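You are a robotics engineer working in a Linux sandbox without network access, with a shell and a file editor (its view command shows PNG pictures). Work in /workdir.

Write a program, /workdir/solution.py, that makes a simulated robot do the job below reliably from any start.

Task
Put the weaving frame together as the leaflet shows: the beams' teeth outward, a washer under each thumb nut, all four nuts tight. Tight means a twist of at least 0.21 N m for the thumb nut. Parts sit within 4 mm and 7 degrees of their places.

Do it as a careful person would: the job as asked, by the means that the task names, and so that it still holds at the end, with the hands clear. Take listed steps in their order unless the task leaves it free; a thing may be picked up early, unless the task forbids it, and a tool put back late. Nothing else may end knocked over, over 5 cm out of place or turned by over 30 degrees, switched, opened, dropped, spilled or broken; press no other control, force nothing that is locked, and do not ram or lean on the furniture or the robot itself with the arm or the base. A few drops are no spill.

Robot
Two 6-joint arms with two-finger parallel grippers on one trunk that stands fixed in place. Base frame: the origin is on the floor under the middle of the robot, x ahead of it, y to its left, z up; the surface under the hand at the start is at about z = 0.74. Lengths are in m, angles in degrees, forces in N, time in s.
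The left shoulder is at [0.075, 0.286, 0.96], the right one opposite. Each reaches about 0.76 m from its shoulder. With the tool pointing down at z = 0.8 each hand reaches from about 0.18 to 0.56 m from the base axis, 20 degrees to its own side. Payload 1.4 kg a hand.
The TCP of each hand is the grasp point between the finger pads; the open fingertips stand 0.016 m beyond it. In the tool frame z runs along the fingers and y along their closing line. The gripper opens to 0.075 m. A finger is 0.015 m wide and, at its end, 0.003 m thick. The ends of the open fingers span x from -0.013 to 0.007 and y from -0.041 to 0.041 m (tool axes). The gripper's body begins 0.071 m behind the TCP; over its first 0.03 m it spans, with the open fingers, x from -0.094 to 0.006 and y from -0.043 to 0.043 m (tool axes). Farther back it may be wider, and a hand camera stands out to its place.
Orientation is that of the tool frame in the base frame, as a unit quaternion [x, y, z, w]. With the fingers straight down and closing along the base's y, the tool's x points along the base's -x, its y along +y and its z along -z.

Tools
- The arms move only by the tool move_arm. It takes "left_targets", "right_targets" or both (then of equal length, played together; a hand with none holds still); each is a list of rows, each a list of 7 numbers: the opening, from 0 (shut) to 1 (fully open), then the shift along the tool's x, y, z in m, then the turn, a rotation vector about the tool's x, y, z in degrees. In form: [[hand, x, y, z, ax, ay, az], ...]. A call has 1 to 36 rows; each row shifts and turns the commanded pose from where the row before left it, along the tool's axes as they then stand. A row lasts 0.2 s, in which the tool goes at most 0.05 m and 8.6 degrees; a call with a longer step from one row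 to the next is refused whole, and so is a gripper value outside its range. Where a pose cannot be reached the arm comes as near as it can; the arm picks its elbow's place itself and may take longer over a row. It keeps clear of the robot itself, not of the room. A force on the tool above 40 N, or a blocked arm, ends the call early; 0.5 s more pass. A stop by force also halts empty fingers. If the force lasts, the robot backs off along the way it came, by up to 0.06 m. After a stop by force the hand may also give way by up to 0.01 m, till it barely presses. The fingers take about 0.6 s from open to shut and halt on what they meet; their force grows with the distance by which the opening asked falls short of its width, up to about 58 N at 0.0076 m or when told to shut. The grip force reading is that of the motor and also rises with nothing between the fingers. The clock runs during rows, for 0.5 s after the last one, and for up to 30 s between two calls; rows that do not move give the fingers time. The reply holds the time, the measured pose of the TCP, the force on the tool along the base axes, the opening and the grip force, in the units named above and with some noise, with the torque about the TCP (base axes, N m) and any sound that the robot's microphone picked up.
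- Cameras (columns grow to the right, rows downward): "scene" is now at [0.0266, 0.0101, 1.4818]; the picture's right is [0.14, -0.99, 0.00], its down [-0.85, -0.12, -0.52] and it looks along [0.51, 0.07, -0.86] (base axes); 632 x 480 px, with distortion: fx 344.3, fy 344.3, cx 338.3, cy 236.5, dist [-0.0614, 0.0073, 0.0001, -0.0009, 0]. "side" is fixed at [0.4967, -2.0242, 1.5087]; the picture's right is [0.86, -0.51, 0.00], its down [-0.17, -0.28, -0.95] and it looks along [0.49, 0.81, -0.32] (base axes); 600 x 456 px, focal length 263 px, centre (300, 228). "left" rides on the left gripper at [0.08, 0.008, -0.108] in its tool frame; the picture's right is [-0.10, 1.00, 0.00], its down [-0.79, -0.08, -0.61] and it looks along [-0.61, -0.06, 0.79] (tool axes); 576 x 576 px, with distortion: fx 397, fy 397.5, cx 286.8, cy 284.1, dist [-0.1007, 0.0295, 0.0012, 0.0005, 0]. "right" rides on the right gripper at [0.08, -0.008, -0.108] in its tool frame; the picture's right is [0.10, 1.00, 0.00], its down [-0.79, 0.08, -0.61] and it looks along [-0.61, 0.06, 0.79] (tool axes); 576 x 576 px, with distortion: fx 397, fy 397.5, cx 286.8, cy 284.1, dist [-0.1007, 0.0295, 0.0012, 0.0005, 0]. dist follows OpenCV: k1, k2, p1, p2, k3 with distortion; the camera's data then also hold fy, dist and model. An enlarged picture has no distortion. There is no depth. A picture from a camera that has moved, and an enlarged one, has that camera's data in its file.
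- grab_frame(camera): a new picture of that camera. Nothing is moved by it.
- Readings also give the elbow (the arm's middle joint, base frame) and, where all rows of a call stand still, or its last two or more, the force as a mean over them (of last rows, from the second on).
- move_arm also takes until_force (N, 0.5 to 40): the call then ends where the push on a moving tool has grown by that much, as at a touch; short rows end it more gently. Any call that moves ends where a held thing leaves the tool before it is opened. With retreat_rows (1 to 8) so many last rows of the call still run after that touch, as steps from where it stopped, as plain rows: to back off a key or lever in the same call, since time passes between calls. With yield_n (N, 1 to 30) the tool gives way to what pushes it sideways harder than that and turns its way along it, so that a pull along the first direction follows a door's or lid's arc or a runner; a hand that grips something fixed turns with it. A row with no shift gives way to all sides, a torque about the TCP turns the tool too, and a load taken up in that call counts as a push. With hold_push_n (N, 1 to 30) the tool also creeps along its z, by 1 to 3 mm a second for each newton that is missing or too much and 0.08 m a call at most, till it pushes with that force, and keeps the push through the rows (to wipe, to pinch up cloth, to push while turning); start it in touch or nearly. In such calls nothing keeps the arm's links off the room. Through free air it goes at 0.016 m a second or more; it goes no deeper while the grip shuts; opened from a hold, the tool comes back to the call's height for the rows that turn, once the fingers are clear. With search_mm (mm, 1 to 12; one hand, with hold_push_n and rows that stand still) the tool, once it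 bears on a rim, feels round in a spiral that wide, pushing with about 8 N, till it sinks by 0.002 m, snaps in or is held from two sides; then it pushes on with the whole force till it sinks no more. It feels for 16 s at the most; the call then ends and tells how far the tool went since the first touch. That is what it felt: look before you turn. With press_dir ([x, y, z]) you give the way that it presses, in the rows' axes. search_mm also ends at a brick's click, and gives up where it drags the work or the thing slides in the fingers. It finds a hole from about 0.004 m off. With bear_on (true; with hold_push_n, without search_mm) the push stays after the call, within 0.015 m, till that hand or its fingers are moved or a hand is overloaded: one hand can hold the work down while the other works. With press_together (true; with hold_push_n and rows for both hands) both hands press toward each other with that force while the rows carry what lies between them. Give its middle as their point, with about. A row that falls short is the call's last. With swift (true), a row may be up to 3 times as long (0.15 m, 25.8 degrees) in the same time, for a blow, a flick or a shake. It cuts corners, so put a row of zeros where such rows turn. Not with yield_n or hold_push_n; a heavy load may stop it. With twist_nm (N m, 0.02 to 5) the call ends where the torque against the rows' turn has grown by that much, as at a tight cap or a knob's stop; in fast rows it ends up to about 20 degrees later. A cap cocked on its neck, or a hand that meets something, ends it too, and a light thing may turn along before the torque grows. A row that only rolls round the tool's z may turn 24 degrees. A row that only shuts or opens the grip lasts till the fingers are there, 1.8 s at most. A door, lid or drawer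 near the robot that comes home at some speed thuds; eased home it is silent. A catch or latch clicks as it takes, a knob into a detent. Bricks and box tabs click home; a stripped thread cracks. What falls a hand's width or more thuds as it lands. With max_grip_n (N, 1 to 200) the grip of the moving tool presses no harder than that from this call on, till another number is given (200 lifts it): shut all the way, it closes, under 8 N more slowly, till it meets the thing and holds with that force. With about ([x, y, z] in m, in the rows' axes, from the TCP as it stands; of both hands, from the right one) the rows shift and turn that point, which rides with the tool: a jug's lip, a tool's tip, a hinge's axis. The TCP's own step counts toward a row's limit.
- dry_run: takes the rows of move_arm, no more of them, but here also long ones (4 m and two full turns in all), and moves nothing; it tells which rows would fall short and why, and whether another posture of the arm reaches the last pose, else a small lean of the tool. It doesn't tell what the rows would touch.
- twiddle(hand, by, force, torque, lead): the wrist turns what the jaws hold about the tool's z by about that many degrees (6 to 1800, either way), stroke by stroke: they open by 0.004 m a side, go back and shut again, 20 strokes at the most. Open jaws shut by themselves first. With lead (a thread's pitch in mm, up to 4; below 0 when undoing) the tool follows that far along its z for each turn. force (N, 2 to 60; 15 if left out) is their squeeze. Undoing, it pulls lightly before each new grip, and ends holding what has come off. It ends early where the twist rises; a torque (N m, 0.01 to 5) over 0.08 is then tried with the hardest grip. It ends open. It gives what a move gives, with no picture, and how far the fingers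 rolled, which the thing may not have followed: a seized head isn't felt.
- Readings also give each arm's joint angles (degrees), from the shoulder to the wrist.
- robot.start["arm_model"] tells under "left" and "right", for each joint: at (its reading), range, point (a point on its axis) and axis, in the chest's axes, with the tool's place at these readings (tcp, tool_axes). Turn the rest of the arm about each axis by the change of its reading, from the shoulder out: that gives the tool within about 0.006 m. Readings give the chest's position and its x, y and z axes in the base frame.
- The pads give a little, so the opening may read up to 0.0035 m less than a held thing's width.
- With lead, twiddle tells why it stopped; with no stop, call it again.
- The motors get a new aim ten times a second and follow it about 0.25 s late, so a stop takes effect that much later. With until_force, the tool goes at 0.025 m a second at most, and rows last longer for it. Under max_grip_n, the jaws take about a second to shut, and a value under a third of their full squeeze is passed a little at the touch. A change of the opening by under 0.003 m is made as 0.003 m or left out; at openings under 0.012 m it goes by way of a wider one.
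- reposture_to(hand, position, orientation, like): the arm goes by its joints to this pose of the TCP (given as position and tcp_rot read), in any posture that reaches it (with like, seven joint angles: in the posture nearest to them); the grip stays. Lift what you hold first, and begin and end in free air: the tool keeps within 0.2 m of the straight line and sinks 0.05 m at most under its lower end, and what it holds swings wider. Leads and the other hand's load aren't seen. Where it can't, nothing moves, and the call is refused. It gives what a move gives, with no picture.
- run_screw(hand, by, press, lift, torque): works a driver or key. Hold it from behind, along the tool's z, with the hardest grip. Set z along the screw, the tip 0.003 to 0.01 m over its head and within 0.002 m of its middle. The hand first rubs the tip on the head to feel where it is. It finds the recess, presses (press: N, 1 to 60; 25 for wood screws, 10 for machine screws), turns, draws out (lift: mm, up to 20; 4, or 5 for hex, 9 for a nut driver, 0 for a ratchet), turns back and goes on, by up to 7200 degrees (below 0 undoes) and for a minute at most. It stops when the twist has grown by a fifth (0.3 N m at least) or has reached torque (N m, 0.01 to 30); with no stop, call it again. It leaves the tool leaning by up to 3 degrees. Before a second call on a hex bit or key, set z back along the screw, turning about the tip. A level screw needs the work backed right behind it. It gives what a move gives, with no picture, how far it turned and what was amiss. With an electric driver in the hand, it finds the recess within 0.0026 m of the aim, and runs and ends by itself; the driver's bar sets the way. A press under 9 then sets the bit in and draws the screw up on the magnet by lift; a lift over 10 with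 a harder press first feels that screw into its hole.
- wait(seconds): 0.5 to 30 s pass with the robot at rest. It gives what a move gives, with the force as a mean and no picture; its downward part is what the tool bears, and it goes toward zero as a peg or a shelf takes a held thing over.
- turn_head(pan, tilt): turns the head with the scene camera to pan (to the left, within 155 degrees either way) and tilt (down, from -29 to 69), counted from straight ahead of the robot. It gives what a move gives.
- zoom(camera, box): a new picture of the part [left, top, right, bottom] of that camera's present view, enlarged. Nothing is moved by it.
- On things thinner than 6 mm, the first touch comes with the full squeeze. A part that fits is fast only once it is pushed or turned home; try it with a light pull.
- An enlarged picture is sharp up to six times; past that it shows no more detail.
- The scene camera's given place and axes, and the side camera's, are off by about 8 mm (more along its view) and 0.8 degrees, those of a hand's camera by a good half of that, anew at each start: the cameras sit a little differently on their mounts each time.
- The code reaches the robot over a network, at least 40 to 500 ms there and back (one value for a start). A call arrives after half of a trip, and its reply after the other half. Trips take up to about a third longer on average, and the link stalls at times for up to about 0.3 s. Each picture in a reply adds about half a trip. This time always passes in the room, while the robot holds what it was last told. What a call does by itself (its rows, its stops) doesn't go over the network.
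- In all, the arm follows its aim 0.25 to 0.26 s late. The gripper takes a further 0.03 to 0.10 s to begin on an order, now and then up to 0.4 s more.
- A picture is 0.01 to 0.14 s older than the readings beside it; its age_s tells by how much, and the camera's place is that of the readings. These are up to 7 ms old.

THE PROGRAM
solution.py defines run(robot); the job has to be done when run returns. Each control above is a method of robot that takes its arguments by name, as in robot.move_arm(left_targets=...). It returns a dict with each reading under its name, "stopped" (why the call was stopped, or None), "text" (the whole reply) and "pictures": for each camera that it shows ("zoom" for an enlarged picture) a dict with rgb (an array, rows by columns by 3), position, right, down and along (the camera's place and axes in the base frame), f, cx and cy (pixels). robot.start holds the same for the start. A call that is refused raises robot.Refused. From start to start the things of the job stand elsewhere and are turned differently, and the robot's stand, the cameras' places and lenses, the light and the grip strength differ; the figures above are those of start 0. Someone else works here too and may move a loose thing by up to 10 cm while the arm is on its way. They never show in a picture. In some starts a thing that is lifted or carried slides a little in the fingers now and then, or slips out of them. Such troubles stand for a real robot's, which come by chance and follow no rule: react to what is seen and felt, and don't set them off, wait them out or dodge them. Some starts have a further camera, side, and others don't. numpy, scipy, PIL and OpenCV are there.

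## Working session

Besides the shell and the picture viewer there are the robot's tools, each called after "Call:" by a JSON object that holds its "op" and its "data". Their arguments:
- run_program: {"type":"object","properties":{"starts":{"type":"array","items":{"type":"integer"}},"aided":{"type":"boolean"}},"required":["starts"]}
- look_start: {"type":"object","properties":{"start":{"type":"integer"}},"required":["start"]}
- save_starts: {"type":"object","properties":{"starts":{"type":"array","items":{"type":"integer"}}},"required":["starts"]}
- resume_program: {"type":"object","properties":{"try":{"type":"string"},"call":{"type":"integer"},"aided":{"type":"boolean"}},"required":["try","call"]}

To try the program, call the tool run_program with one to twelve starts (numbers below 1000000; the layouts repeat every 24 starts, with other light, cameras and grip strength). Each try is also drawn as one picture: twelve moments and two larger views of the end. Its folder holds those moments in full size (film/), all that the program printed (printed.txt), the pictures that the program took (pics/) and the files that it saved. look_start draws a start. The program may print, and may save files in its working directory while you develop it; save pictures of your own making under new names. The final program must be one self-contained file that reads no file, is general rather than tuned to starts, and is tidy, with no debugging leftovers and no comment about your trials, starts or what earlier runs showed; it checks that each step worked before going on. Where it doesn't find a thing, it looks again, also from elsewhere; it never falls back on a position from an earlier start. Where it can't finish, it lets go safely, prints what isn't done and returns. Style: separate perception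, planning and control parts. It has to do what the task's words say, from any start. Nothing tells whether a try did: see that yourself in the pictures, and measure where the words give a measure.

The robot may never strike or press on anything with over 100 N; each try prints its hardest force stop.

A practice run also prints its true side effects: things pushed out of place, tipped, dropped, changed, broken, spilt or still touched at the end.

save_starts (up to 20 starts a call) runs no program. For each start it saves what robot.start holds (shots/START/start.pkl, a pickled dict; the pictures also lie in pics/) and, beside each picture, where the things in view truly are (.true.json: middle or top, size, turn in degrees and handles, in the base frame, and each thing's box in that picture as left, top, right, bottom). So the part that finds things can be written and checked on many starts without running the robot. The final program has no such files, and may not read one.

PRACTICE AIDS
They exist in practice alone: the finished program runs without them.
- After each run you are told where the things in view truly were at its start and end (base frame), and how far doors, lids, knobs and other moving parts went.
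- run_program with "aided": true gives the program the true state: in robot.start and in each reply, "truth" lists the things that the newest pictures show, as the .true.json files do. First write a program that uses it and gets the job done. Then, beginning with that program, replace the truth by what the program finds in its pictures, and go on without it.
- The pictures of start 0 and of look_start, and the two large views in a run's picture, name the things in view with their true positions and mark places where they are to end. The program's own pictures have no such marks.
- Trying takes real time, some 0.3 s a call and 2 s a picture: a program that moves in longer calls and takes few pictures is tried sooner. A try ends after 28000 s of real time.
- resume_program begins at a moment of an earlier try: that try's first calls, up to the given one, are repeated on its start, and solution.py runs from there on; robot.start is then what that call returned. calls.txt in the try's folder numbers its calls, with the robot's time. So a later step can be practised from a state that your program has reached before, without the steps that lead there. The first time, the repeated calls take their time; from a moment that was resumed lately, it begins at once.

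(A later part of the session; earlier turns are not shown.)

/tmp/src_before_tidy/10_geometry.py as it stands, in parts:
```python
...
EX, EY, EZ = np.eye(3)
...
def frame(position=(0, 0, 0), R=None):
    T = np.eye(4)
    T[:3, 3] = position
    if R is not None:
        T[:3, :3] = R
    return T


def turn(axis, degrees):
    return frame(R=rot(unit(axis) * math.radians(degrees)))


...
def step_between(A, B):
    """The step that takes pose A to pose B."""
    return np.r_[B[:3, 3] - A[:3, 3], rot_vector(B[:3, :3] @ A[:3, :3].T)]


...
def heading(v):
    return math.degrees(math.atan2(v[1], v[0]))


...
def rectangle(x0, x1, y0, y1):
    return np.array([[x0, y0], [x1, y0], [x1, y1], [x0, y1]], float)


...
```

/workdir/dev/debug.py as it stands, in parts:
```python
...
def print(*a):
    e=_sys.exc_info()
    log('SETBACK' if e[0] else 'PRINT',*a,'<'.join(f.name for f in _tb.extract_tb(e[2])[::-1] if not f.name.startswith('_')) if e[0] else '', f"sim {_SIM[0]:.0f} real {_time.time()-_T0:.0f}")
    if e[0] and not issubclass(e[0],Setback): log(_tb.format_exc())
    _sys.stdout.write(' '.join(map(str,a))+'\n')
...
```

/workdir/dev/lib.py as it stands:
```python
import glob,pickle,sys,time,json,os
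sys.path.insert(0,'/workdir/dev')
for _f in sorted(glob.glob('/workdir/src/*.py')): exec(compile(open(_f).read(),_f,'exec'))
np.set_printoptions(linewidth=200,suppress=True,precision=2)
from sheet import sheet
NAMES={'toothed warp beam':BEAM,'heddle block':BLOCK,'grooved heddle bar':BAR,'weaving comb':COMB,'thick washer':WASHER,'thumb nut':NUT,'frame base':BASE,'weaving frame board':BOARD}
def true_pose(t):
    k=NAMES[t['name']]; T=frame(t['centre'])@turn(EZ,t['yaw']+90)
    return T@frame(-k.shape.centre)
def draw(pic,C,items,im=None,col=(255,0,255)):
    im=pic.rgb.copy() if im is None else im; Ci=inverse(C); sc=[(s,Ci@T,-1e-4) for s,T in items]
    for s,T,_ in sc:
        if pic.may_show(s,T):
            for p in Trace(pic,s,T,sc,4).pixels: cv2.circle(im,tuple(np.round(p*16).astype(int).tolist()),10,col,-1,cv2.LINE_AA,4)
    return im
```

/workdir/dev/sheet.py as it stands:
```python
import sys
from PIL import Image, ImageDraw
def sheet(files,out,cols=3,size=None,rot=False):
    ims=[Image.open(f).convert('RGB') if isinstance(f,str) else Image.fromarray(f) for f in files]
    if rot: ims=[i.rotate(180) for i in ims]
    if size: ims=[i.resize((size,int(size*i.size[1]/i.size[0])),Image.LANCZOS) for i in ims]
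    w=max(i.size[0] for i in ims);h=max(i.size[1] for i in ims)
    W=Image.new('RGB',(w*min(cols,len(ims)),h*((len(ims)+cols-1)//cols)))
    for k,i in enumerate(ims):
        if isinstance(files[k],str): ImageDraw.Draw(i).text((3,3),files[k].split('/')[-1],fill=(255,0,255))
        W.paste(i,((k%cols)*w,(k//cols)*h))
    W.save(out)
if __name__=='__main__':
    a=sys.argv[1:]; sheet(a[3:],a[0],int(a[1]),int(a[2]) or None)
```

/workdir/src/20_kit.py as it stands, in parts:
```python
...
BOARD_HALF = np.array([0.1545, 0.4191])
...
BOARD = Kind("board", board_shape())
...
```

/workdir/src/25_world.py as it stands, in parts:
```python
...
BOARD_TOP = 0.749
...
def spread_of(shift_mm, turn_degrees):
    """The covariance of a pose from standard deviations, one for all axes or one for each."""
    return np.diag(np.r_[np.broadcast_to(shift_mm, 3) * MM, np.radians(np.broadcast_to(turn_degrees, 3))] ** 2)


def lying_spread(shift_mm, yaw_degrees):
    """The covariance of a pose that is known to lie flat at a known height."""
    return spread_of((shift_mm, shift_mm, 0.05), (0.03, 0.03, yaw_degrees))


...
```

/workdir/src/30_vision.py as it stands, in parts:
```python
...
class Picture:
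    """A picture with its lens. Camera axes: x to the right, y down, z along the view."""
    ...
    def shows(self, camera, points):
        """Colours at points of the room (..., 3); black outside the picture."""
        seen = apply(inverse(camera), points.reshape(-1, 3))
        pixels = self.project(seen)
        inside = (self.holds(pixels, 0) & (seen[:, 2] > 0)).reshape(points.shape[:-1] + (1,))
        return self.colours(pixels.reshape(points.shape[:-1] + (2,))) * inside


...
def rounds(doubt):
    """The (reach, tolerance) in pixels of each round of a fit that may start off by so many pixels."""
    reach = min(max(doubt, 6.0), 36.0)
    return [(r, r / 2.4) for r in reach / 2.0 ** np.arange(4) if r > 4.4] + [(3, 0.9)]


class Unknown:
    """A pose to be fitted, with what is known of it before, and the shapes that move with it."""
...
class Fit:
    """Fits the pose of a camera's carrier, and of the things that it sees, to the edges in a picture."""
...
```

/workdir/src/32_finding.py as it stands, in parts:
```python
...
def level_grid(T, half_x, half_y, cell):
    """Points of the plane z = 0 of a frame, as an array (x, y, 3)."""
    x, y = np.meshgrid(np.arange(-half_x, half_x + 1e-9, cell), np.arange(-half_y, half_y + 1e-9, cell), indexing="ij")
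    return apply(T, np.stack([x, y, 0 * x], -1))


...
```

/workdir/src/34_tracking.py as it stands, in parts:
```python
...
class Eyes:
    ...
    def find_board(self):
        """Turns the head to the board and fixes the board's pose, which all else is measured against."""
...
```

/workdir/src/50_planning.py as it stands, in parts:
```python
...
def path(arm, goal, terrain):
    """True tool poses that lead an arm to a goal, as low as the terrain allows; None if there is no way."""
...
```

```bash
cd /workdir && cmp solution.py dev/solution_clean_041.py && cat > solution.py <<'P'
def run(robot):
    robot.turn_head(pan=20, tilt=57)
    robot.grab_frame(camera="scene")
P
```

```text
(no output)
```

Call:
{"op": "resume_program", "data": {"try": "042_start142", "call": 2}}

```text
start 142: the program ran to its end; ended at 16 s after 2 calls; force stops 0; side effects: none; picture: runs/043_start142/film.png
truly, at the start (base frame, m): toothed warp beam middle [0.46, 0.42, 0.767], turned -90.0 degrees; heddle block middle [0.454, -0.035, 0.772], turned 115.0 degrees; toothed warp beam middle [0.46, 0.49, 0.767], turned -90.0 degrees; heddle block middle [0.57, -0.05, 0.776], turned -90.0 degrees; grooved heddle bar middle [0.412, 0.61, 0.76], turned -81.0 degrees; weaving comb middle [0.57, -0.14, 0.789], turned -90.0 degrees; thick washer middle [0.495, 0.02, 0.759], turned -90.0 degrees; thick washer middle [0.495, -0.035, 0.759], turned -90.0 degrees; thick washer middle [0.495, -0.09, 0.759], turned -90.0 degrees; thick washer middle [0.495, -0.145, 0.759], turned -90.0 degrees; thumb nut middle [0.386, 0.044, 0.756], turned 36.0 degrees; thumb nut middle [0.315, 0.042, 0.756], turned 87.0 degrees; thumb nut middle [0.321, -0.122, 0.756], turned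 -25.0 degrees; thumb nut middle [0.373, -0.175, 0.756], turned -166.0 degrees; frame base middle [0.47, 0.22, 0.776], turned -90.0 degrees; weaving frame board middle [0.46, 0.22, 0.754], turned -90.0 degrees
truly, at the end (base frame, m): toothed warp beam middle [0.46, 0.42, 0.767], turned -90.0 degrees; heddle block middle [0.454, -0.035, 0.772], turned 115.0 degrees; toothed warp beam middle [0.46, 0.49, 0.767], turned -90.0 degrees; heddle block middle [0.57, -0.05, 0.776], turned -90.0 degrees; grooved heddle bar middle [0.412, 0.61, 0.76], turned -81.0 degrees; weaving comb middle [0.57, -0.14, 0.789], turned -90.0 degrees; thick washer middle [0.495, 0.02, 0.759], turned -90.0 degrees; thick washer middle [0.495, -0.035, 0.759], turned -90.0 degrees; thick washer middle [0.495, -0.09, 0.759], turned -90.0 degrees; thick washer middle [0.495, -0.145, 0.759], turned -90.0 degrees; thumb nut middle [0.386, 0.044, 0.756], turned 36.0 degrees; thumb nut middle [0.315, 0.042, 0.756], turned 87.0 degrees; thumb nut middle [0.321, -0.122, 0.756], turned -25.0 degrees; thumb nut middle [0.373, -0.175, 0.756], turned -166.0 degrees
```

```bash
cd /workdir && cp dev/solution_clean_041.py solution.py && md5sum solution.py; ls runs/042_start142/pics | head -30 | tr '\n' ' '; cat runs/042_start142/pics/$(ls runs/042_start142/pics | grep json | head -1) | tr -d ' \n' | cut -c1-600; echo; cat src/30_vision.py
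```

```text
cc9bd7631c89a10a6c331656cd58d88c  solution.py
000_left.json 000_left.png 000_right.json 000_right.png 000_scene.json 000_scene.png 000_side.json 000_side.png 006_scene.json 006_scene.png 008_scene.json 008_scene.png 010_scene.json 010_scene.png 012_scene.json 012_scene.png 014_scene.json 014_scene.png 016_scene.json 016_scene.png 018_scene.json 018_scene.png 020_scene.json 020_scene.png 022_scene.json 022_scene.png 024_scene.json 024_scene.png 025_zoom.json 025_zoom.png {"position":[0.2513,0.2228,1.0786],"right":[0.1009,0.9949,-0.0052],"down":[0.7858,-0.0765,0.6137],"along":[0.6101,-0.066,-0.7895],"f":397.0,"cx":286.8,"cy":284.1,"fy":397.5,"dist":[-0.1007,0.0295,0.0012,0.0005,0],"model":"radial","age_s":0.029}

# ======================================================================================
# Perception: pictures, and fitting the edges of shapes to them
# ======================================================================================
class Picture:
    """A picture with its lens. Camera axes: x to the right, y down, z along the view."""

    def __init__(self, data):
        self.rgb = np.asarray(data["rgb"], np.uint8)
        self.smooth = cv2.GaussianBlur(self.rgb.astype(np.float32), (0, 0), 0.7)
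        self.height, self.width = self.rgb.shape[:2]
        self.focal = np.array([data["f"], data.get("fy") or data["f"]], float)
        self.centre = np.array([data["cx"], data["cy"]], float)
        self.dist = np.zeros(5) if data.get("dist") is None else np.array(data["dist"], float)
        self.white = np.array([220.0, 195, 150])
        axes = np.c_[data["right"], data["down"], data["along"]]
        self.read_pose = frame(data["position"], Rotation.from_matrix(axes).as_matrix())

    def project(self, points):
        """Pixels of points given in camera axes."""
        x, y = np.clip(points[:, :2] / np.maximum(points[:, 2:], 1e-3), -1.8, 1.8).T
        k1, k2, p1, p2, k3 = self.dist
        r2 = x * x + y * y
        radial = 1 + r2 * (k1 + r2 * (k2 + r2 * k3))
        bent = np.c_[x * radial + 2 * p1 * x * y + p2 * (r2 + 2 * x * x),
                     y * radial + p1 * (r2 + 2 * y * y) + 2 * p2 * x * y]
        return bent * self.focal + self.centre

    def rays(self, pixels):
        """Lines of sight of pixels, in camera axes, with z = 1."""
        pixels = np.atleast_2d(pixels).astype(float)
        rays = np.c_[(pixels - self.centre) / self.focal, np.ones(len(pixels))]
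        for _ in range(8):
            rays[:, :2] += (pixels - self.project(rays)) / self.focal
        return rays

    def holds(self, pixels, border=3):
        return ((pixels >= border) & (pixels <= [self.width - 1 - border, self.height - 1 - border])).all(1)

    def may_show(self, shape, T):
        """Whether any of a shape, at pose T in camera axes, can be in the picture."""
        centre = apply(T, shape.centre)
        half = np.maximum(self.centre, [self.width, self.height] - self.centre) / self.focal * 1.2
        return bool(np.all(np.abs(centre[:2]) - half * centre[2] < shape.radius * np.hypot(1, half)))

    def colours(self, pixels):
        """Colours at an array of pixels (..., 2)."""
        grid = pixels.reshape(len(pixels), -1, 2).astype(np.float32)
        found = cv2.remap(self.smooth, grid, None, cv2.INTER_LINEAR, borderMode=cv2.BORDER_REPLICATE)
        return found.reshape(pixels.shape[:-1] + (3,))

    def meets(self, camera, pixels, height):
        """Where the lines of sight of pixels meet a level plane."""
        rays = self.rays(pixels) @ camera[:3, :3].T
        return camera[:3, 3] + rays * ((height - camera[2, 3]) / np.minimum(rays[:, 2:], -0.05))

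    def likeness(self, colours, palette):
        """How well colours (..., 3) suit a part's palette, from 0 to 1; `white` is the board's colour here."""
        red, green, blue = np.moveaxis(np.log((colours + 3) / (self.white + 3), dtype=np.float32), -1, 0)
        values, best = (red - green, blue - green, green), 0
        for ranges in palette:
            inside = [np.minimum(value - low, high - value) / blur
                      for value, (low, high), blur in zip(values, ranges, (0.05, 0.05, 0.15))]
            best = np.maximum(best, np.clip(np.min(inside, 0) + 0.7, 0, 1))
        return best

    def shows(self, camera, points):
        """Colours at points of the room (..., 3); black outside the picture."""
        seen = apply(inverse(camera), points.reshape(-1, 3))
        pixels = self.project(seen)
        inside = (self.holds(pixels, 0) & (seen[:, 2] > 0)).reshape(points.shape[:-1] + (1,))
        return self.colours(pixels.reshape(points.shape[:-1] + (2,))) * inside


def mosaic(tiles):
    """Joins enlarged pictures of one view into one picture."""
    focal = float(np.median([tile["f"] for tile in tiles]))
    spans = [(np.array([[0, 0], tile["rgb"].shape[1::-1]]) - [tile["cx"], tile["cy"]]) * focal / tile["f"]
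             for tile in tiles]
    low = np.min([span[0] for span in spans], 0)
    size = tuple(int(n) for n in np.max([span[1] for span in spans], 0) - low)
    total, weight = np.zeros(size[::-1] + (3,), np.float32), np.zeros(size[::-1], np.float32)
    for tile, span in zip(tiles, spans):
        warp = np.c_[np.eye(2) * focal / tile["f"], span[0] - low]
        inward = cv2.distanceTransform(np.pad(np.ones(tile["rgb"].shape[:2], np.uint8)[2:-2, 2:-2], 2), cv2.DIST_C, 3)
        share = cv2.warpAffine(inward, warp, size)
        total += cv2.warpAffine(tile["rgb"], warp, size, flags=cv2.INTER_CUBIC) * share[..., None]
        weight += share
    rgb = total / np.maximum(weight, 1e-6)[..., None]
    return Picture(dict(tiles[0], rgb=rgb.round(), f=focal, cx=-low[0], cy=-low[1]))


def hidden(points, scenery):
    """Which points (camera axes) the scenery hides: a list of (shape, pose in camera axes, growth)."""
    lost = np.zeros(len(points), bool)
    rays, ranges = unit(points), np.linalg.norm(points, axis=1)

    def passing(index, centre, radius):
        along = np.clip(rays[index] @ centre, 0, ranges[index])
        return index[np.linalg.norm(rays[index] * along[:, None] - centre, axis=1) < radius]

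    for shape, T, grow in scenery:
        near = passing(np.flatnonzero(~lost), apply(T, shape.centre), shape.radius + 2 * abs(grow))
        if len(near):
            back = inverse(T)
            for solid in shape.solids:
                index = passing(near, apply(T, solid.centre), solid.radius + 2 * abs(grow))
                if len(index):
                    lost[index] |= solid.blocks(apply(back, points[index]), back[:3, 3], grow)
    return lost


class Trace:
    """Points on the visible edges of a shape in one picture, and the picture's edges near them."""
    CHOICES = 3
    MODEL_ERROR = 0.17 * MM

    def __init__(self, picture, shape, T, scenery, spacing=5.0):
        """T is the shape's pose in camera axes."""
        self.picture = picture
        eye = inverse(T)[:3, 3]
        sight = unit(eye - (shape.a + shape.b) / 2)
        first, second = (sight * shape.first).sum(1), (sight * shape.second).sum(1)
        outline = (first > 0) != (second > 0)
        shown = np.flatnonzero(outline | ~shape.round & (np.maximum(first, second) > 0.05))
        a, b = apply(T, shape.a[shown]), apply(T, shape.b[shown])
        length = np.linalg.norm(picture.project(a) - picture.project(b), axis=1)
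        length[np.maximum(a[:, 2], b[:, 2]) < 0.02] = 0
        marks = np.r_[0, np.cumsum(np.minimum(length, 4000))]
        stations = np.arange(spacing / 2, marks[-1], spacing)
        which = np.searchsorted(marks, stations) - 1
        edge = shown[which]
        share = (stations - marks[which]) / (marks[which + 1] - marks[which])
        run = shape.b[edge] - shape.a[edge]
        local = shape.a[edge] + run * share[:, None]
        seen = apply(T, local)
        keep = np.flatnonzero(picture.holds(picture.project(seen)) & (seen[:, 2] > 0.02))
        keep = keep[~hidden(seen[keep], scenery)]
        self.edge, self.share, self.local = edge[keep], share[keep], local[keep]
        self.weight, self.distinct = shape.weight[self.edge], shape.distinct[self.edge]
        self.outline = outline[self.edge]
        self.pixels = picture.project(seen[keep])
        along = unit(picture.project(apply(T, self.local + unit(run[keep]) * 1e-4)) - self.pixels)
        self.normals = np.c_[along[:, 1], -along[:, 0]]
        outward = (shape.first + shape.second)[self.edge]
        out = picture.project(apply(T, self.local + outward * 1e-4)) - self.pixels
        self.normals *= np.where((out * self.normals).sum(1) < 0, -1, 1)[:, None]

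    def __len__(self):
        return len(self.local)

    def beside(self, distance):
        """Pixels at a distance outside the shape's outline, or inside if that is negative."""
        return (self.pixels + self.normals * distance)[self.outline]

    def search(self, reach):
        """Finds the strongest edges within reach (pixels) to either side of each point."""
        reach = int(math.ceil(reach))
        offsets = np.arange(-reach - 2, reach + 3)
        line = self.pixels[:, None] + self.normals[:, None] * offsets[:, None]
        along = self.normals[:, None, ::-1] * [1.5, -1.5]
        strips = [self.picture.colours(line + along * k) for k in (-1, 0, 1)]
        profile = sum(strips) / 3
        slope = np.linalg.norm(profile[:, 2:] - profile[:, :-2], axis=2) / 2
        askew = np.linalg.norm(strips[2] - strips[0], axis=2)[:, 2:-2] / 3
        before, here, after = slope[:, :-2], slope[:, 1:-1], slope[:, 2:]
        peak = (here >= before) & (here > after) & (here > 3) & (askew < 0.6 * here) & self.picture.holds(
            line[:, 2:-2].reshape(-1, 2), 2).reshape(here.shape)
        place = offsets[2:-2] + 0.5 * (before - after) / np.minimum(before - 2 * here + after, -1e-6)
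        strength = np.where(peak, here, 0)
        best = np.argsort(-strength, axis=1)[:, :self.CHOICES]
        self.strength = np.take_along_axis(strength, best, 1)
        self.places = np.take_along_axis(place, best, 1) + (self.pixels * self.normals).sum(1)[:, None]

    def equations(self, T, tolerance):
        """Misfits (pixels) at pose T, their weights, and their slopes for shifts in camera axes."""
        seen = apply(T, self.local)
        misfits = (self.picture.project(seen) * self.normals).sum(1)[:, None] - self.places
        allowed = np.hypot(tolerance, self.MODEL_ERROR * self.picture.focal[0] / seen[:, 2:])
        trust = self.strength / (self.strength + 8) / (1 + (misfits / allowed) ** 2) ** 2
        pick = trust.argmax(1)[:, None]
        misfit, trust = np.take_along_axis(misfits, pick, 1)[:, 0], np.take_along_axis(trust, pick, 1)[:, 0]
        scale = self.normals * self.picture.focal / seen[:, 2:]
        slope = np.c_[scale, -(scale * seen[:, :2]).sum(1) / seen[:, 2]]
        return misfit, trust * self.weight * (self.distinct | (tolerance < 1)), slope, seen


class Relief:
    """How strongly a picture shows edges of each direction, blurred so that a rough outline finds them."""
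    DIRECTIONS = 8

    def __init__(self, picture, step):
        """Step is the size of its cells, in pixels."""
        self.step = step
        size = (picture.width // step, picture.height // step)
        self.small = cv2.resize(picture.smooth[:size[1] * step, :size[0] * step], size, interpolation=cv2.INTER_AREA)
        dx, dy = cv2.Sobel(self.small, -1, 1, 0) / 8, cv2.Sobel(self.small, -1, 0, 1) / 8
        angles = np.arange(self.DIRECTIONS) * math.pi / self.DIRECTIONS
        across = np.array([np.linalg.norm(dx * math.cos(a) + dy * math.sin(a), axis=2) for a in angles])
        edges = np.maximum(across - np.roll(across, self.DIRECTIONS // 2, 0), 0)
        self.maps = np.array([cv2.GaussianBlur(e / (e + 10), (0, 0), 0.8) for e in edges])

    def sums(self, maps, layers, pixels, weights, shifts):
        """The weighted mean of the maps over some points, for each shift (in cells) of those."""
        cells = np.round((pixels + 0.5) / self.step - 0.5).astype(np.int32)
        x = np.clip(cells[:, :1] + shifts[:, 0], 0, maps.shape[2] - 1)
        y = np.clip(cells[:, 1:] + shifts[:, 1], 0, maps.shape[1] - 1)
        return weights @ maps[layers[:, None], y, x] / max(weights.sum(), 1e-9)

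    def match(self, traces, shifts):
        pixels, normals, weights = (np.concatenate([getattr(t, name) for t in traces])
                                    for name in ("pixels", "normals", "weight"))
        layers = np.round(np.arctan2(normals[:, 1], normals[:, 0]) * self.DIRECTIONS / math.pi).astype(int)
        return self.sums(self.maps, layers % self.DIRECTIONS, pixels, weights.astype(np.float32), shifts)


def shifts_within(span, step=1):
    line = np.arange(-(int(span) // step) * step, int(span) + 1, step, dtype=np.int32)
    return np.stack(np.meshgrid(line, line), -1).reshape(-1, 2)


def rounds(doubt):
    """The (reach, tolerance) in pixels of each round of a fit that may start off by so many pixels."""
    reach = min(max(doubt, 6.0), 36.0)
    return [(r, r / 2.4) for r in reach / 2.0 ** np.arange(4) if r > 4.4] + [(3, 0.9)]


class Unknown:
    """A pose to be fitted, with what is known of it before, and the shapes that move with it."""

    def __init__(self, pose, spread=None, pieces=()):
        self.prior, self.pose, self.spread, self.pieces = pose, pose, spread, list(pieces)
        self.stiffness = np.eye(6) * 1e12 if spread is None else np.linalg.inv(spread)
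        self.count = self.support = 0.0   # of its edge points: how many are in view, how well they match
        self.outline = 0.0                # how many of them are on its outline, which shows in any light
        self.presence = 0.0               # how well those match: about 1 if it is there
        self.rim = np.zeros((0, 2))       # pixels just inside its outline


class Fit:
    """Fits the pose of a camera's carrier, and of the things that it sees, to the edges in a picture."""
    WORTH = 0.25   # of one edge point, per square pixel: neighbours err alike
    BLUR = 0.6     # pixels by which a whole outline may seem swollen or shrunk

    def __init__(self, picture, viewer, mount, things, screens=(), spacing=5.0):
        """Screens are shapes that only hide: (shape, pose in camera axes, growth)."""
        self.picture, self.viewer, self.mount, self.spacing = picture, viewer, mount, spacing
        self.things, self.screens = list(things), list(screens)

    def traces(self, spacing=None):
        back = inverse(self.viewer.pose @ self.mount)
        pieces = [(i, shape, local, back @ thing.pose @ local)
                  for i, thing in enumerate(self.things) for shape, local in thing.pieces]
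        scenery = self.screens + [(shape, T, -0.1 * MM) for _, shape, _, T in pieces]
        found = [(i, local, Trace(self.picture, shape, T, scenery, spacing or self.spacing))
                 for i, shape, local, T in pieces if self.picture.may_show(shape, T)]
        return [item for item in found if len(item[2])]

    def run(self, schedule):
        unknowns = [self.viewer] + self.things
        for reach, tolerance in schedule:
            traces = self.traces()
            for _, _, trace in traces:
                trace.search(reach)
            for _ in range(5):
                H, g = self.normal_equations(traces, tolerance)
                for unknown, step in zip(unknowns, np.linalg.solve(H, -g).reshape(-1, 6)):
                    unknown.pose = nudged(unknown.pose, step)
        spread = np.linalg.inv(H)
        for i, unknown in enumerate(unknowns):
            unknown.spread = spread[6 * i:6 * i + 6, 6 * i:6 * i + 6]
        for i, thing in enumerate(self.things):
            thing.rim = np.concatenate([np.zeros((0, 2))] + [trace.beside(-2.5) for j, _, trace in traces if j == i])
        self.viewer.count = sum(thing.count for thing in self.things)
        self.viewer.support = sum(thing.count * thing.support for thing in self.things) / max(self.viewer.count, 1e-9)
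        return self

    def normal_equations(self, traces, tolerance):
        unknowns = [self.viewer] + self.things
        H, g = np.zeros((6 * len(unknowns),) * 2), np.zeros(6 * len(unknowns))
        for i, unknown in enumerate(unknowns):
            H[6 * i:6 * i + 6, 6 * i:6 * i + 6] = unknown.stiffness
            g[6 * i:6 * i + 6] = unknown.stiffness @ step_between(unknown.prior, unknown.pose)
        camera = self.viewer.pose @ self.mount
        counts, matched = np.zeros((2, len(self.things), 2))
        for i, local, trace in traces:
            pose = self.things[i].pose
            misfit, weight, slope, seen = trace.equations(inverse(camera) @ pose @ local, tolerance)
            slope, points = slope @ camera[:3, :3].T, apply(camera, seen)
            J = np.c_[-slope, np.cross(slope, points - self.viewer.pose[:3, 3]),
                      slope, np.cross(points - pose[:3, 3], slope)]
            index = np.r_[0:6, 6 * i + 6:6 * i + 12]
            worth = self.WORTH * weight
            swelling = worth * trace.outline / math.sqrt(worth @ trace.outline + self.BLUR ** -2)
            H[np.ix_(index, index)] += J.T @ (J * worth[:, None]) - np.outer(swelling @ J, swelling @ J)
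            g[index] += J.T @ (misfit * worth) - (swelling @ J) * (swelling @ misfit)
            emphasis = np.c_[np.ones(len(trace)), np.where(trace.outline, 1, 0.25) * trace.distinct]
            counts[i] += trace.weight @ emphasis
            matched[i] += weight @ emphasis
        for thing, count, match in zip(self.things, counts, matched):
            thing.count, thing.support = count[0], match[0] / max(count[0], 1e-9)
            thing.outline, thing.presence = count[1], match[1] / max(count[1], 8) / 0.65
        return H, g

    def sweep(self, span):
        """Likely poses of the viewer when the picture may be off by up to span pixels, best first."""
        relief, shifts = Relief(self.picture, 4), shifts_within(span / 4)
        start, found = self.viewer.pose, []
        for roll, advance in itertools.product((-6, -4, -2, 0, 2, 4, 6), (-14, 0, 14)):
            camera = start @ self.mount @ at(z=advance, yaw=roll)
            self.viewer.pose = camera @ inverse(self.mount)
            traces = [trace for _, _, trace in self.traces(12)]
            if traces:
                scores = relief.match(traces, shifts)
                x, y = shifts[scores.argmax()] * relief.step / self.picture.focal
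                found.append((scores.max(), camera @ frame(R=rot([y, -x, 0])) @ inverse(self.mount)))
        self.viewer.pose = start
        return [pose for _, pose in sorted(found, key=lambda item: -item[0])]
```

```bash
cd /workdir && cat dev/replay.py | cut -c1-200; grep -n "def find_board" -A32 src/32_finding.py
```

```text
# usage: exec; replay(run, upto=None) feeds a run's recorded replies to the present code (cwd /tmp/rp)
import glob,pickle,sys,os,time
REPLAY=True
os.makedirs('/tmp/rp',exist_ok=True); os.chdir('/tmp/rp')
os.system('rm -f look*')
exec(open('/workdir/dev/lib.py').read())
exec(compile(open('/workdir/dev/debug.py').read(),'/workdir/dev/debug.py','exec'))
class End(BaseException): pass
def rundir(run): return glob.glob(f'/workdir/runs/{run}*')[0]
@functools.lru_cache(1)
def records(run):
    f=open(rundir(run)+'/record.pkl','rb'); out=[]
    while True:
        try: out.append(pickle.load(f))
        except EOFError: return out
def thaw(r): return dict(r,pictures={c:dict(p,rgb=cv2.imdecode(p['rgb'],1)) for c,p in r['pictures'].items()})
class Replay:
    class Refused(Exception): pass
    def __init__(s,run,skip=0,upto=10**9):
        s.rec=records(run); s.start=thaw(s.rec[0][2]); s.i=0; s.upto=upto; s.arms=[]; s.moved=None
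        try: first=int(open(rundir(run)+'/first.txt').read())
        except OSError: first=0
        while skip>first: s.i+=1; skip-=isinstance(s.rec[s.i][2],dict)
    def __getattr__(s,n):
        def g(**k):
            s.i+=1
            if n=='move_arm' and s.i<len(s.rec) and s.rec[s.i][0]!=n: s.i-=1; _CALLS[0]-=1; return thaw(s.moved)
            if n=='grab_frame':
                while s.i<len(s.rec) and s.rec[s.i][0]=='move_arm':
                    s.moved=s.rec[s.i][2]; s.i+=1; _CALLS[0]+=1
                    for a in s.arms: a.note(s.moved)
            if s.i<len(s.rec) and s.rec[s.i][0]=='move_arm': s.moved=s.rec[s.i][2]
            if s.i>=len(s.rec) or _CALLS[0]>=s.upto: raise End('end of record')
            m,_,r=s.rec[s.i]
            if m!=n: raise End(f'diverged at {_CALLS[0]+1}: {n} vs {m}')
            if isinstance(r,str): raise s.Refused(r)
            return thaw(r)
        return g
def at_snap(run,call,upto=10**9):
    r=Replay(run,call,upto); Proxy(r); h=restore(f'{rundir(run)}/snap{call:04d}.pkl'); r.arms=h.arms; return h
def at_look(run,n):
    eyes,arm,pic,focus,pressing,png=_U(open(f'{rundir(run)}/look{n:03d}.pkl','rb')).load()
    if png is None: png=[r['pictures'][arm.side]['rgb'] for m,k,r in records(run) if m=='grab_frame' and k['camera']==arm.side and np.allclose(r['pictures'][arm.side]['position'],pic.read_pose[:3,3],a
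    pic.rgb=cv2.imdecode(png,1); pic.smooth=cv2.GaussianBlur(pic.rgb.astype(np.float32),(0,0),0.7); eyes.scene.surroundings=Terrain(); _N[0]=n-1
    return eyes,arm,pic,focus,pressing
13:def find_board(picture):
14-    """The board's rough pose: the rectangle of its size that is lighter than its surroundings all round."""
15-    cell, band = 0.005, 3
16-    half = np.round(BOARD_HALF / cell).astype(int)
17-    best = (12.0, None)
18-    for yaw in range(-30, 31, 2):
19-        origin = frame((0.5, 0, BOARD_TOP)) @ turn(EZ, yaw)
20-        points = level_grid(origin, 0.45, 0.85, cell)
21-        red = picture.shows(picture.read_pose, points)[..., 0]
22-        rises = []
23-        for axis, size in ((0, (2 * half[1], band)), (1, (band, 2 * half[0]))):
24-            strip = cv2.blur(red, size)
25-            rises += [np.roll(strip, side * (half[axis] - 2), axis) - np.roll(strip, side * (half[axis] + 2), axis)
26-                      for side in (-1, 1)]
27-        score = (np.min(rises, 0) + np.mean(rises, 0))[half[0]:-half[0], half[1]:-half[1]] / 2
28-        if score.max() > best[0]:
29-            x, y = np.unravel_index(score.argmax(), score.shape) + half
30-            best = (score.max(), frame(points[x, y], origin[:3, :3]))
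31-    return best[1]
32-
33-
34-def set_white(picture, camera, board, scenery=()):
35-    """Takes the board's colour in this picture as its white, if enough of the board shows."""
36-    points = level_grid(board, 0.15, 0.41, 0.008).reshape(-1, 3)
37-    colours = picture.shows(camera, points[None])[0]
38-    lit = np.flatnonzero((colours[:, 0] > 90) & (colours[:, 2] < colours[:, 1]))
39-    lit = lit[~hidden(apply(inverse(camera), points[lit]), scenery)]
40-    plain = lit[colours[lit].max(1) < 250]
41-    if len(plain) > 30:
42-        tint = np.median(colours[plain] / colours[plain, 1:2], 0)
43-        picture.white = tint * np.median(colours[lit, 2]) / tint[2]
44-
45-
```

```bash
cd /workdir && cat dev/lib.py | cut -c1-200 | head -30; cat > dev/t30.py <<'P'
exec(open('/workdir/dev/lib.py').read())
import json,sys,glob
np.set_printoptions(linewidth=200,suppress=True,precision=1)
def load(path):
    d=json.load(open(path[:-4]+'.json')); d['rgb']=cv2.imread(path)[...,::-1].copy(); return d
if __name__=='__main__':
  for f in sorted(glob.glob('/workdir/runs/042_start142/pics/0[0-2]*_scene.png')):
    p=Picture(load(f)); rough=find_board(p); out=f[-13:-10]
    for pose in () if rough is None else (rough, rough @ turn(EZ, 180)):
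        board = Unknown(pose, lying_spread(20, 2), [(BOARD.shape, np.eye(4))]); viewer = Unknown(p.read_pose, spread_of(9, 0.8))
        Fit(p, viewer, np.eye(4), [board], spacing=3).run(rounds(12))
        out+=f' | rough {pose[:2,3]*1000} {heading(pose[:3,0]):.0f} -> {board.pose[:2,3]*1000} {heading(board.pose[:3,0]):.1f} sup {board.support:.2f} view {step_between(p.read_pose,viewer.pose)*np.r_[[1000]*3,[57.3]*3]}'
    print(out)
P
OMP_NUM_THREADS=1 python3 dev/t30.py
```

```text
import glob,pickle,sys,time,json,os
sys.path.insert(0,'/workdir/dev')
for _f in sorted(glob.glob('/workdir/src/*.py')): exec(compile(open(_f).read(),_f,'exec'))
np.set_printoptions(linewidth=200,suppress=True,precision=2)
from sheet import sheet
NAMES={'toothed warp beam':BEAM,'heddle block':BLOCK,'grooved heddle bar':BAR,'weaving comb':COMB,'thick washer':WASHER,'thumb nut':NUT,'frame base':BASE,'weaving frame board':BOARD}
def true_pose(t):
    k=NAMES[t['name']]; T=frame(t['centre'])@turn(EZ,t['yaw']+90)
    return T@frame(-k.shape.centre)
def draw(pic,C,items,im=None,col=(255,0,255)):
    im=pic.rgb.copy() if im is None else im; Ci=inverse(C); sc=[(s,Ci@T,-1e-4) for s,T in items]
    for s,T,_ in sc:
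        if pic.may_show(s,T):
            for p in Trace(pic,s,T,sc,4).pixels: cv2.circle(im,tuple(np.round(p*16).astype(int).tolist()),10,col,-1,cv2.LINE_AA,4)
    return im
000 | rough [485. 425.] 0 -> [471.9 418.4] -0.0 sup 0.22 view [ 2.7  1.3 -4.5 -0.4  0.6 -0.1] | rough [485. 425.] 180 -> [471.5 413.8] -179.9 sup 0.22 view [ 2.7  2.3 -6.4 -0.6  0.5 -0. ]
006 | rough [490. 425.] 0 -> [472.4 413.4] 0.1 sup 0.25 view [ 3.6  2.3 -5.8 -0.3  0.8 -0.1] | rough [490. 425.] 180 -> [472.2 410.1] -179.7 sup 0.28 view [ 3.6  3.  -8.4 -0.6  0.7 -0.1]
008 | rough [480. 425.] 0 -> [467.7 418.9] 0.1 sup 0.28 view [ 2.5  1.2 -3.5 -0.6  0.5 -0.1] | rough [480. 425.] 180 -> [467.4 414.9] -179.8 sup 0.27 view [ 2.5  2.  -6.6 -0.7  0.4 -0. ]
010 | rough [495.6 124.9] 2 -> [474.3 114.7] 0.9 sup 0.37 view [ 4.3  2.1 -9.2 -0.3  0.9  0.2] | rough [495.6 124.9] -178 -> [475.  122.3] -179.2 sup 0.33 view [ 4.2  0.5 -9.2 -0.4  0.9  0.1]
012 | rough [485. 425.] 0 -> [469. 412.] 0.5 sup 0.27 view [ 3.2  2.6 -7.8 -0.3  0.9 -0.1] | rough [485. 425.] 180 -> [468.8 410.2] -179.4 sup 0.28 view [ 3.3  3.  -9.5 -0.4  0.8 -0.1]
014 | rough [490. 425.] 0 -> [472.4 412.4] 0.2 sup 0.27 view [ 3.6  2.5 -6.4 -0.4  0.8 -0.1] | rough [490. 425.] 180 -> [472.2 409.6] -179.7 sup 0.28 view [ 3.6  3.1 -8.4 -0.6  0.7 -0.1]
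016 | rough [480. 425.] 0 -> [467.5 418.5] -0.0 sup 0.28 view [ 2.5  1.3 -2.8 -0.3  0.6 -0. ] | rough [480. 425.] 180 -> [467.3 415.3] -179.8 sup 0.27 view [ 2.6  2.  -6.3 -0.7  0.4 -0. ]
018 | rough [495.6 124.9] 2 -> [474.5 114.4] 0.9 sup 0.37 view [ 4.3  2.1 -9.8 -0.3  0.9  0.2] | rough [495.6 124.9] -178 -> [474.7 120.2] -179.1 sup 0.33 view [ 4.2  1.  -8.7 -0.4  0.9  0.2]
020 | rough [485. 425.] 0 -> [469.  411.6] 0.5 sup 0.27 view [ 3.2  2.7 -7.5 -0.3  0.9 -0.1] | rough [485. 425.] 180 -> [469.2 409.8] -179.4 sup 0.28 view [ 3.2  3.1 -9.9 -0.5  0.8 -0.1]
022 | rough [490. 250.] 0 -> [472.2 232.9] 0.5 sup 0.55 view [ 3.6  3.5 -6.7 -0.8  0.8  0. ] | rough [490. 250.] 180 -> [471.4 232.5] -179.5 sup 0.45 view [ 3.8  3.5 -6.  -0.8  0.8  0. ]
024 | rough [480. 255.] 0 -> [469.6 236.9] 0.5 sup 0.55 view [ 2.1  3.7 -6.6 -1.   0.4  0.1] | rough [480. 255.] 180 -> [468.7 236.9] -179.5 sup 0.45 view [ 2.3  3.7 -6.7 -1.   0.5  0.1]
```

```bash
cd /workdir && cat > dev/t31.py <<'P'
exec(open('/workdir/dev/t30.py').read().split("if __name__")[0])
ims=[]
for n in ('006','024'):
    p=Picture(load(f'/workdir/runs/042_start142/pics/{n}_scene.png'))
    pts=level_grid(frame((0.5,0,BOARD_TOP)),0.45,0.85,0.002); im=p.shows(p.read_pose,pts).astype(np.uint8).copy()
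    c=(np.array([0.46,0.22])-pts[0,0,:2])/0.002; h=BOARD_HALF/0.002
    cv2.rectangle(im,tuple((c-h)[::-1].astype(int).tolist()),tuple((c+h)[::-1].astype(int).tolist()),(255,0,255),1)
    ims.append(im[::-1,::-1])
cv2.imwrite('/workdir/pics/s.png',np.concatenate(ims)[...,::-1])
P
OMP_NUM_THREADS=1 python3 dev/t31.py
```

```text
(no output)
```

View /workdir/pics/s.png

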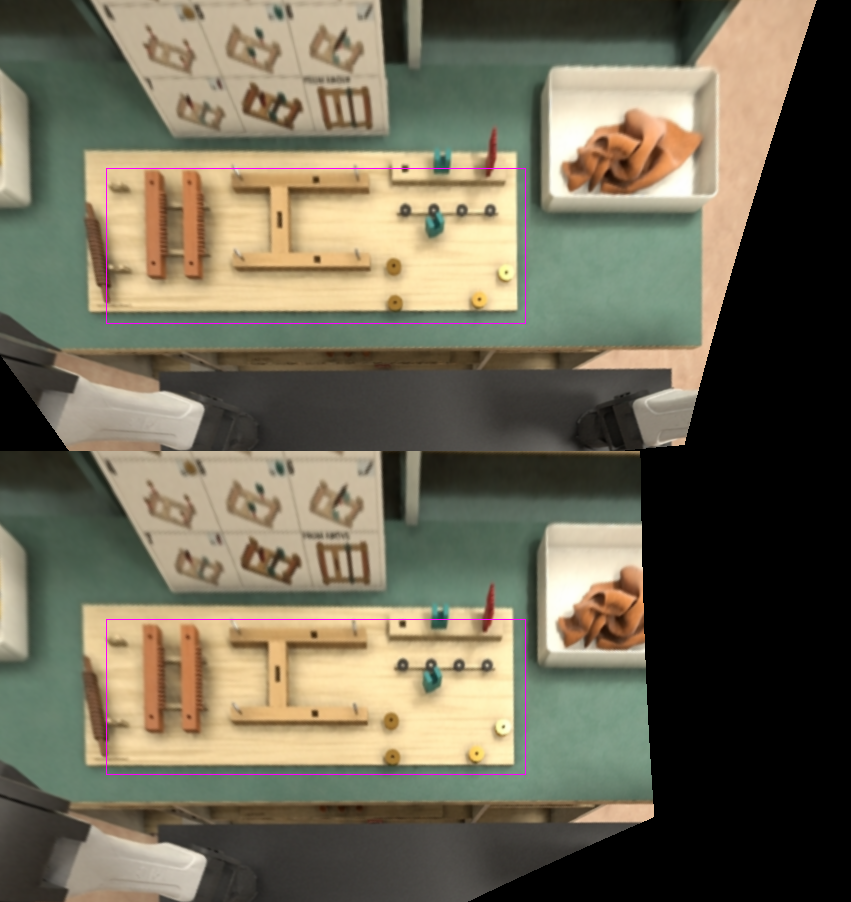

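Call:
{"op": "save_starts", "data": {"starts": [142,143]}}

```text
shots/142: start.pkl, pics/000_scene.true.json, pics/000_right.true.json, pics/000_left.true.json, pics/000_side.true.json
shots/143: start.pkl, pics/000_scene.true.json, pics/000_right.true.json, pics/000_left.true.json, pics/000_side.true.json
```

```bash
cd /workdir && cat src/40_kinematics.py; ls runs/042_start142/pics | grep png | sed 's/.png//' | tr '\n' ' ' | cut -c1-1900
```

```text
# ======================================================================================
# The arms' kinematics
# ======================================================================================
class Linkage:
    """Closed-form kinematics of one arm: a swivel, three pitch joints, a wrist yaw and a roll."""
    LEAST_BEND = 16   # degrees; with a straighter elbow the arm swings about its aim

    def __init__(self, model, chest):
        point = np.array(model["point"], float) + chest
        self.swivel = np.r_[point[0, :2], point[1, 2]]
        self.offset = np.linalg.norm(point[1] - self.swivel)
        upper, fore = point[3] - point[1], point[4] - point[3]
        self.upper, self.fore = np.linalg.norm(upper), np.linalg.norm(fore)
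        self.straight = model["at"][3] - angle_between(upper, fore)
        axes = np.array(model["tool_axes"], float).T
        wrist = point[6] + axes[:, 2] * (axes[:, 2] @ (point[5] - point[6]))
        self.link = np.linalg.norm(wrist - point[4])
        self.wrist = axes.T @ (wrist - chest - model["tcp"])
        self.limits = np.array(model["range"], float)[[0, 1, 3, 4, 5, 6]]
        self.limits[0], self.limits[4] = (-140, 140), self.limits[4] - 90

    def solve(self, poses):
        """For tool poses (n, 4, 4): joint angles in degrees, and each joint's point and axis."""
        R = poses[:, :3, :3]
        wrist = poses[:, :3, 3] + R @ self.wrist
        out = wrist - self.swivel
        azimuth = np.arctan2(out[:, 1], out[:, 0])
        radial = np.c_[np.cos(azimuth), np.sin(azimuth), 0 * azimuth]
        across = np.cross(EZ, radial)
        z = R[:, :, 2]
        pitch = np.arctan2((z * radial).sum(1), -z[:, 2])
        yaw = np.arcsin(np.clip((z * across).sum(1), -1, 1))
        forward = np.hypot(out[:, 0], out[:, 1]) - self.offset - self.link * np.sin(pitch)
        rise = out[:, 2] + self.link * np.cos(pitch)
        cosine = (forward ** 2 + rise ** 2 - self.upper ** 2 - self.fore ** 2) / (2 * self.upper * self.fore)
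        bend = np.arccos(np.clip(cosine, -1, 1))
        lean = np.arctan2(forward, rise) - np.arctan2(self.fore * np.sin(bend), self.upper + self.fore * np.cos(bend))
        yaw_axis = radial * np.cos(pitch)[:, None] + EZ * np.sin(pitch)[:, None]
        roll = np.arctan2((R[:, :, 1] * yaw_axis).sum(1), -(R[:, :, 0] * yaw_axis).sum(1))
        angles = np.degrees(np.c_[azimuth, lean, bend, math.pi - pitch - lean - bend, yaw, roll])
        angles[:, 2:4] += self.straight, -self.straight
        shoulder = self.swivel + radial * self.offset
        elbow = shoulder + self.upper * (radial * np.sin(lean)[:, None] + EZ * np.cos(lean)[:, None])
        knuckle = shoulder + radial * forward[:, None] + EZ * rise[:, None]
        points = np.stack([self.swivel + 0 * shoulder, shoulder, elbow, knuckle, wrist, wrist], 1)
        axes = np.stack([EZ + 0 * across, across, across, across, yaw_axis, z], 1)
        return angles, points, axes

    def angles(self, pose):
        return self.solve(pose[None])[0][0]

    def pose(self, angles):
        """The tool pose at six joint angles."""
        azimuth, lean, bend, wrist, yaw, roll = np.radians(angles + np.array([0, 0, -1, 1, 0, 0]) * self.straight)
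        radial = np.array([math.cos(azimuth), math.sin(azimuth), 0])
        across = np.cross(EZ, radial)
        upper, fore, link = (radial * math.sin(a) + EZ * math.cos(a) for a in np.cumsum([lean, bend, wrist]))
        centre = self.swivel + radial * self.offset + upper * self.upper + fore * self.fore + link * self.link
        z = link * math.cos(yaw) + across * math.sin(yaw)
        x = np.cross(across, link)
        R = np.c_[x, np.cross(z, x), z] @ rot(EZ * roll)
        return frame(centre - R @ self.wrist, R)

    def margin(self, angles):
        """For joint angles (n, 6): how many degrees they have to spare; the elbow's count half."""
        free = np.minimum(angles - self.limits[:, 0], self.limits[:, 1] - angles).min(1) - 1
        return np.minimum(free, (angles[:, 2] - self.straight - self.LEAST_BEND) / 2)


class Calibration:
    """Learns from the hand camera's fixes how the true tool pose differs from the one that is read.

    The unknowns, in a Kalman filter: joint offsets, sag under gravity, play in the gears, the shoulder's
    and the tool's mounting, and a small local remainder that fades as the hand moves on.
    """
    PLAY = 0.12   # degrees
    MASS_CENTRE = np.array([-0.04, 0, -0.11])
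    LOCAL = np.r_[[1.0 * MM] * 3, np.radians([0.2] * 3)]
    JITTER = np.r_[[0.15 * MM] * 3, np.radians([0.04] * 3)]

    def __init__(self, linkage):
        self.linkage = linkage
        self.values = np.r_[np.zeros(6), np.radians([0, 1.2, 2.5, 7, 10, 1.5, self.PLAY]), np.zeros(23)]
        self.spread = np.diag(np.r_[np.radians([2.5] * 6), np.radians([0, 1, 2, 5, 7, 2]),
                                    np.radians([0.04] + [0.06] * 5), [8 * MM] * 3, np.radians([0.5, 0.5, 1]),
                                    [1.5 * MM] * 3, np.radians([0.5] * 3), self.LOCAL] ** 2)
        self.reading, self.slack = None, np.zeros(6)

    def slack_after(self, slack, start, end):
        """Where the gears stand within their play (-1 to 1) after a move between two readings."""
        return np.clip(slack + (self.linkage.angles(end) - self.linkage.angles(start)) / self.PLAY, -1, 1)

    def loads(self, poses, points, axes):
        """For tool poses (n, 4, 4) and their joints: the lever by which the hand's weight turns each joint."""
        return (np.cross(placed(poses, self.MASS_CENTRE[None]) - points, -EZ) * axes).sum(2)

    def basis(self, reading, slack):
        """How each unknown shifts and turns the tool."""
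        _, points, axes = (a[0] for a in self.linkage.solve(reading[None]))
        tcp, R = reading[:3, 3], reading[:3, :3]
        joints = np.c_[np.cross(axes, tcp - points), axes].T
        load = self.loads(reading[None], points, axes)[0]
        shoulder = np.eye(6)
        shoulder[:3, 3:] = -skew(tcp - points[0])
        return np.c_[joints, joints * load, joints * -slack, shoulder, np.kron(np.eye(2), R), np.eye(6)]

    def follow(self, reading):
        """Takes note of a new reading."""
        if self.reading is not None:
            distance, angle = gap(self.reading, reading)
            if distance < 0.25 * MM and angle < 0.06:
                return
            self.slack = self.slack_after(self.slack, self.reading, reading)
            kept = np.r_[np.ones(30), np.full(6, math.exp(-distance / 0.25 - angle / 50))]
            self.values *= kept
            self.spread *= np.outer(kept, kept)
            self.spread[30:, 30:] += np.diag((1 - kept[30:] ** 2) * self.LOCAL ** 2 + self.JITTER ** 2)
        self.reading = reading

    def estimate(self):
        """The true tool pose now, and its covariance."""
        F = self.basis(self.reading, self.slack)
        return nudged(self.reading, F @ self.values), F @ self.spread @ F.T

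    def learn(self, pose, spread):
        """Takes in the tool pose and covariance that a picture has made of the estimate."""
        F = self.basis(self.reading, self.slack)
        before = F @ self.spread @ F.T
        gain = self.spread @ F.T @ np.linalg.inv(before)
        self.values += gain @ (step_between(self.reading, pose) - F @ self.values)
        self.spread -= gain @ (before - spread) @ gain.T

    def margin(self, poses):
        """The joints' margin as they will be read with the tool at each of these true poses."""
        offsets, sags, _, shoulder, mount, _ = self.values.reshape(6, 6)
        shoulder = turned_about(frame(shoulder[:3]), self.linkage.swivel, shoulder[3:])
        poses = inverse(shoulder) @ poses @ inverse(nudged(np.eye(4), mount))
        angles, points, axes = self.linkage.solve(poses)
        return self.linkage.margin(angles - np.degrees(offsets + sags * self.loads(poses, points, axes)))

    def readings_for(self, poses):
        """What has to be read, one after the other, for the tool to be at these true poses."""
        readings, last, slack = [], self.reading, self.slack
        for pose in poses:
            reading = pose
            for _ in range(6):
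                now = self.slack_after(slack, last, reading)
                error = self.basis(reading, now) @ self.values
                reading = nudged(pose, -error)
            readings.append(reading)
            last, slack = reading, now
        return readings
000_left 000_right 000_scene 000_side 006_scene 008_scene 010_scene 012_scene 014_scene 016_scene 018_scene 020_scene 022_scene 024_scene 025_zoom 026_zoom 027_zoom 028_zoom 029_zoom 030_zoom 031_zoom 032_zoom 033_zoom 034_zoom 035_zoom 036_zoom 039_left 041_left 044_left 047_left 049_left 055_right 057_right 060_right 063_right 065_right 071_left 073_left 075_left 079_left 084_scene 085_zoom 086_zoom 087_zoom 088_zoom 089_zoom 090_zoom 091_zoom 092_zoom 093_zoom 094_zoom 095_zoom 096_zoom 099_left 101_left 103_left 106_left 108_left 113_right 116_right 118_right 120_right 123_right 127_scene 128_zoom 129_zoom 130_zoom 131_zoom 132_zoom 133_zoom 134_zoom 135_zoom 136_zoom 137_zoom 138_zoom 139_zoom 142_left 144_left 146_left 149_left 151_left 156_right 158_right 160_right 162_right 165_right 168_scene 169_zoom 170_zoom 171_zoom 172_zoom 173_zoom 174_zoom 175_zoom 176_zoom 177_zoom 178_zoom 179_zoom 180_zoom 183_left 185_left 187_left 189_left 191_left 196_right 198_right 200_right 203_right 205_right 208_scene 209_zoom 210_zoom 211_zoom 212_zoom 213_zoom 214_zoom 215_zoom 216_zoom 217_zoom 218_zoom 219_zoom 220_zoom 223_left 225_left 227_left 229_left 231_left 236_right 238_right 240_right 242_right 245_right 248_scene 249_zoom 250_zoom 251_zoom 252_zoom 253_zoom 254_zoom 255_zoom 256_zoom 257_zoom 258_zoom 259_zoom 260_zoom 263_left 265_left 267_left 269_left 271_left 276_right 278_right 280_right 282_right 284_right 
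```

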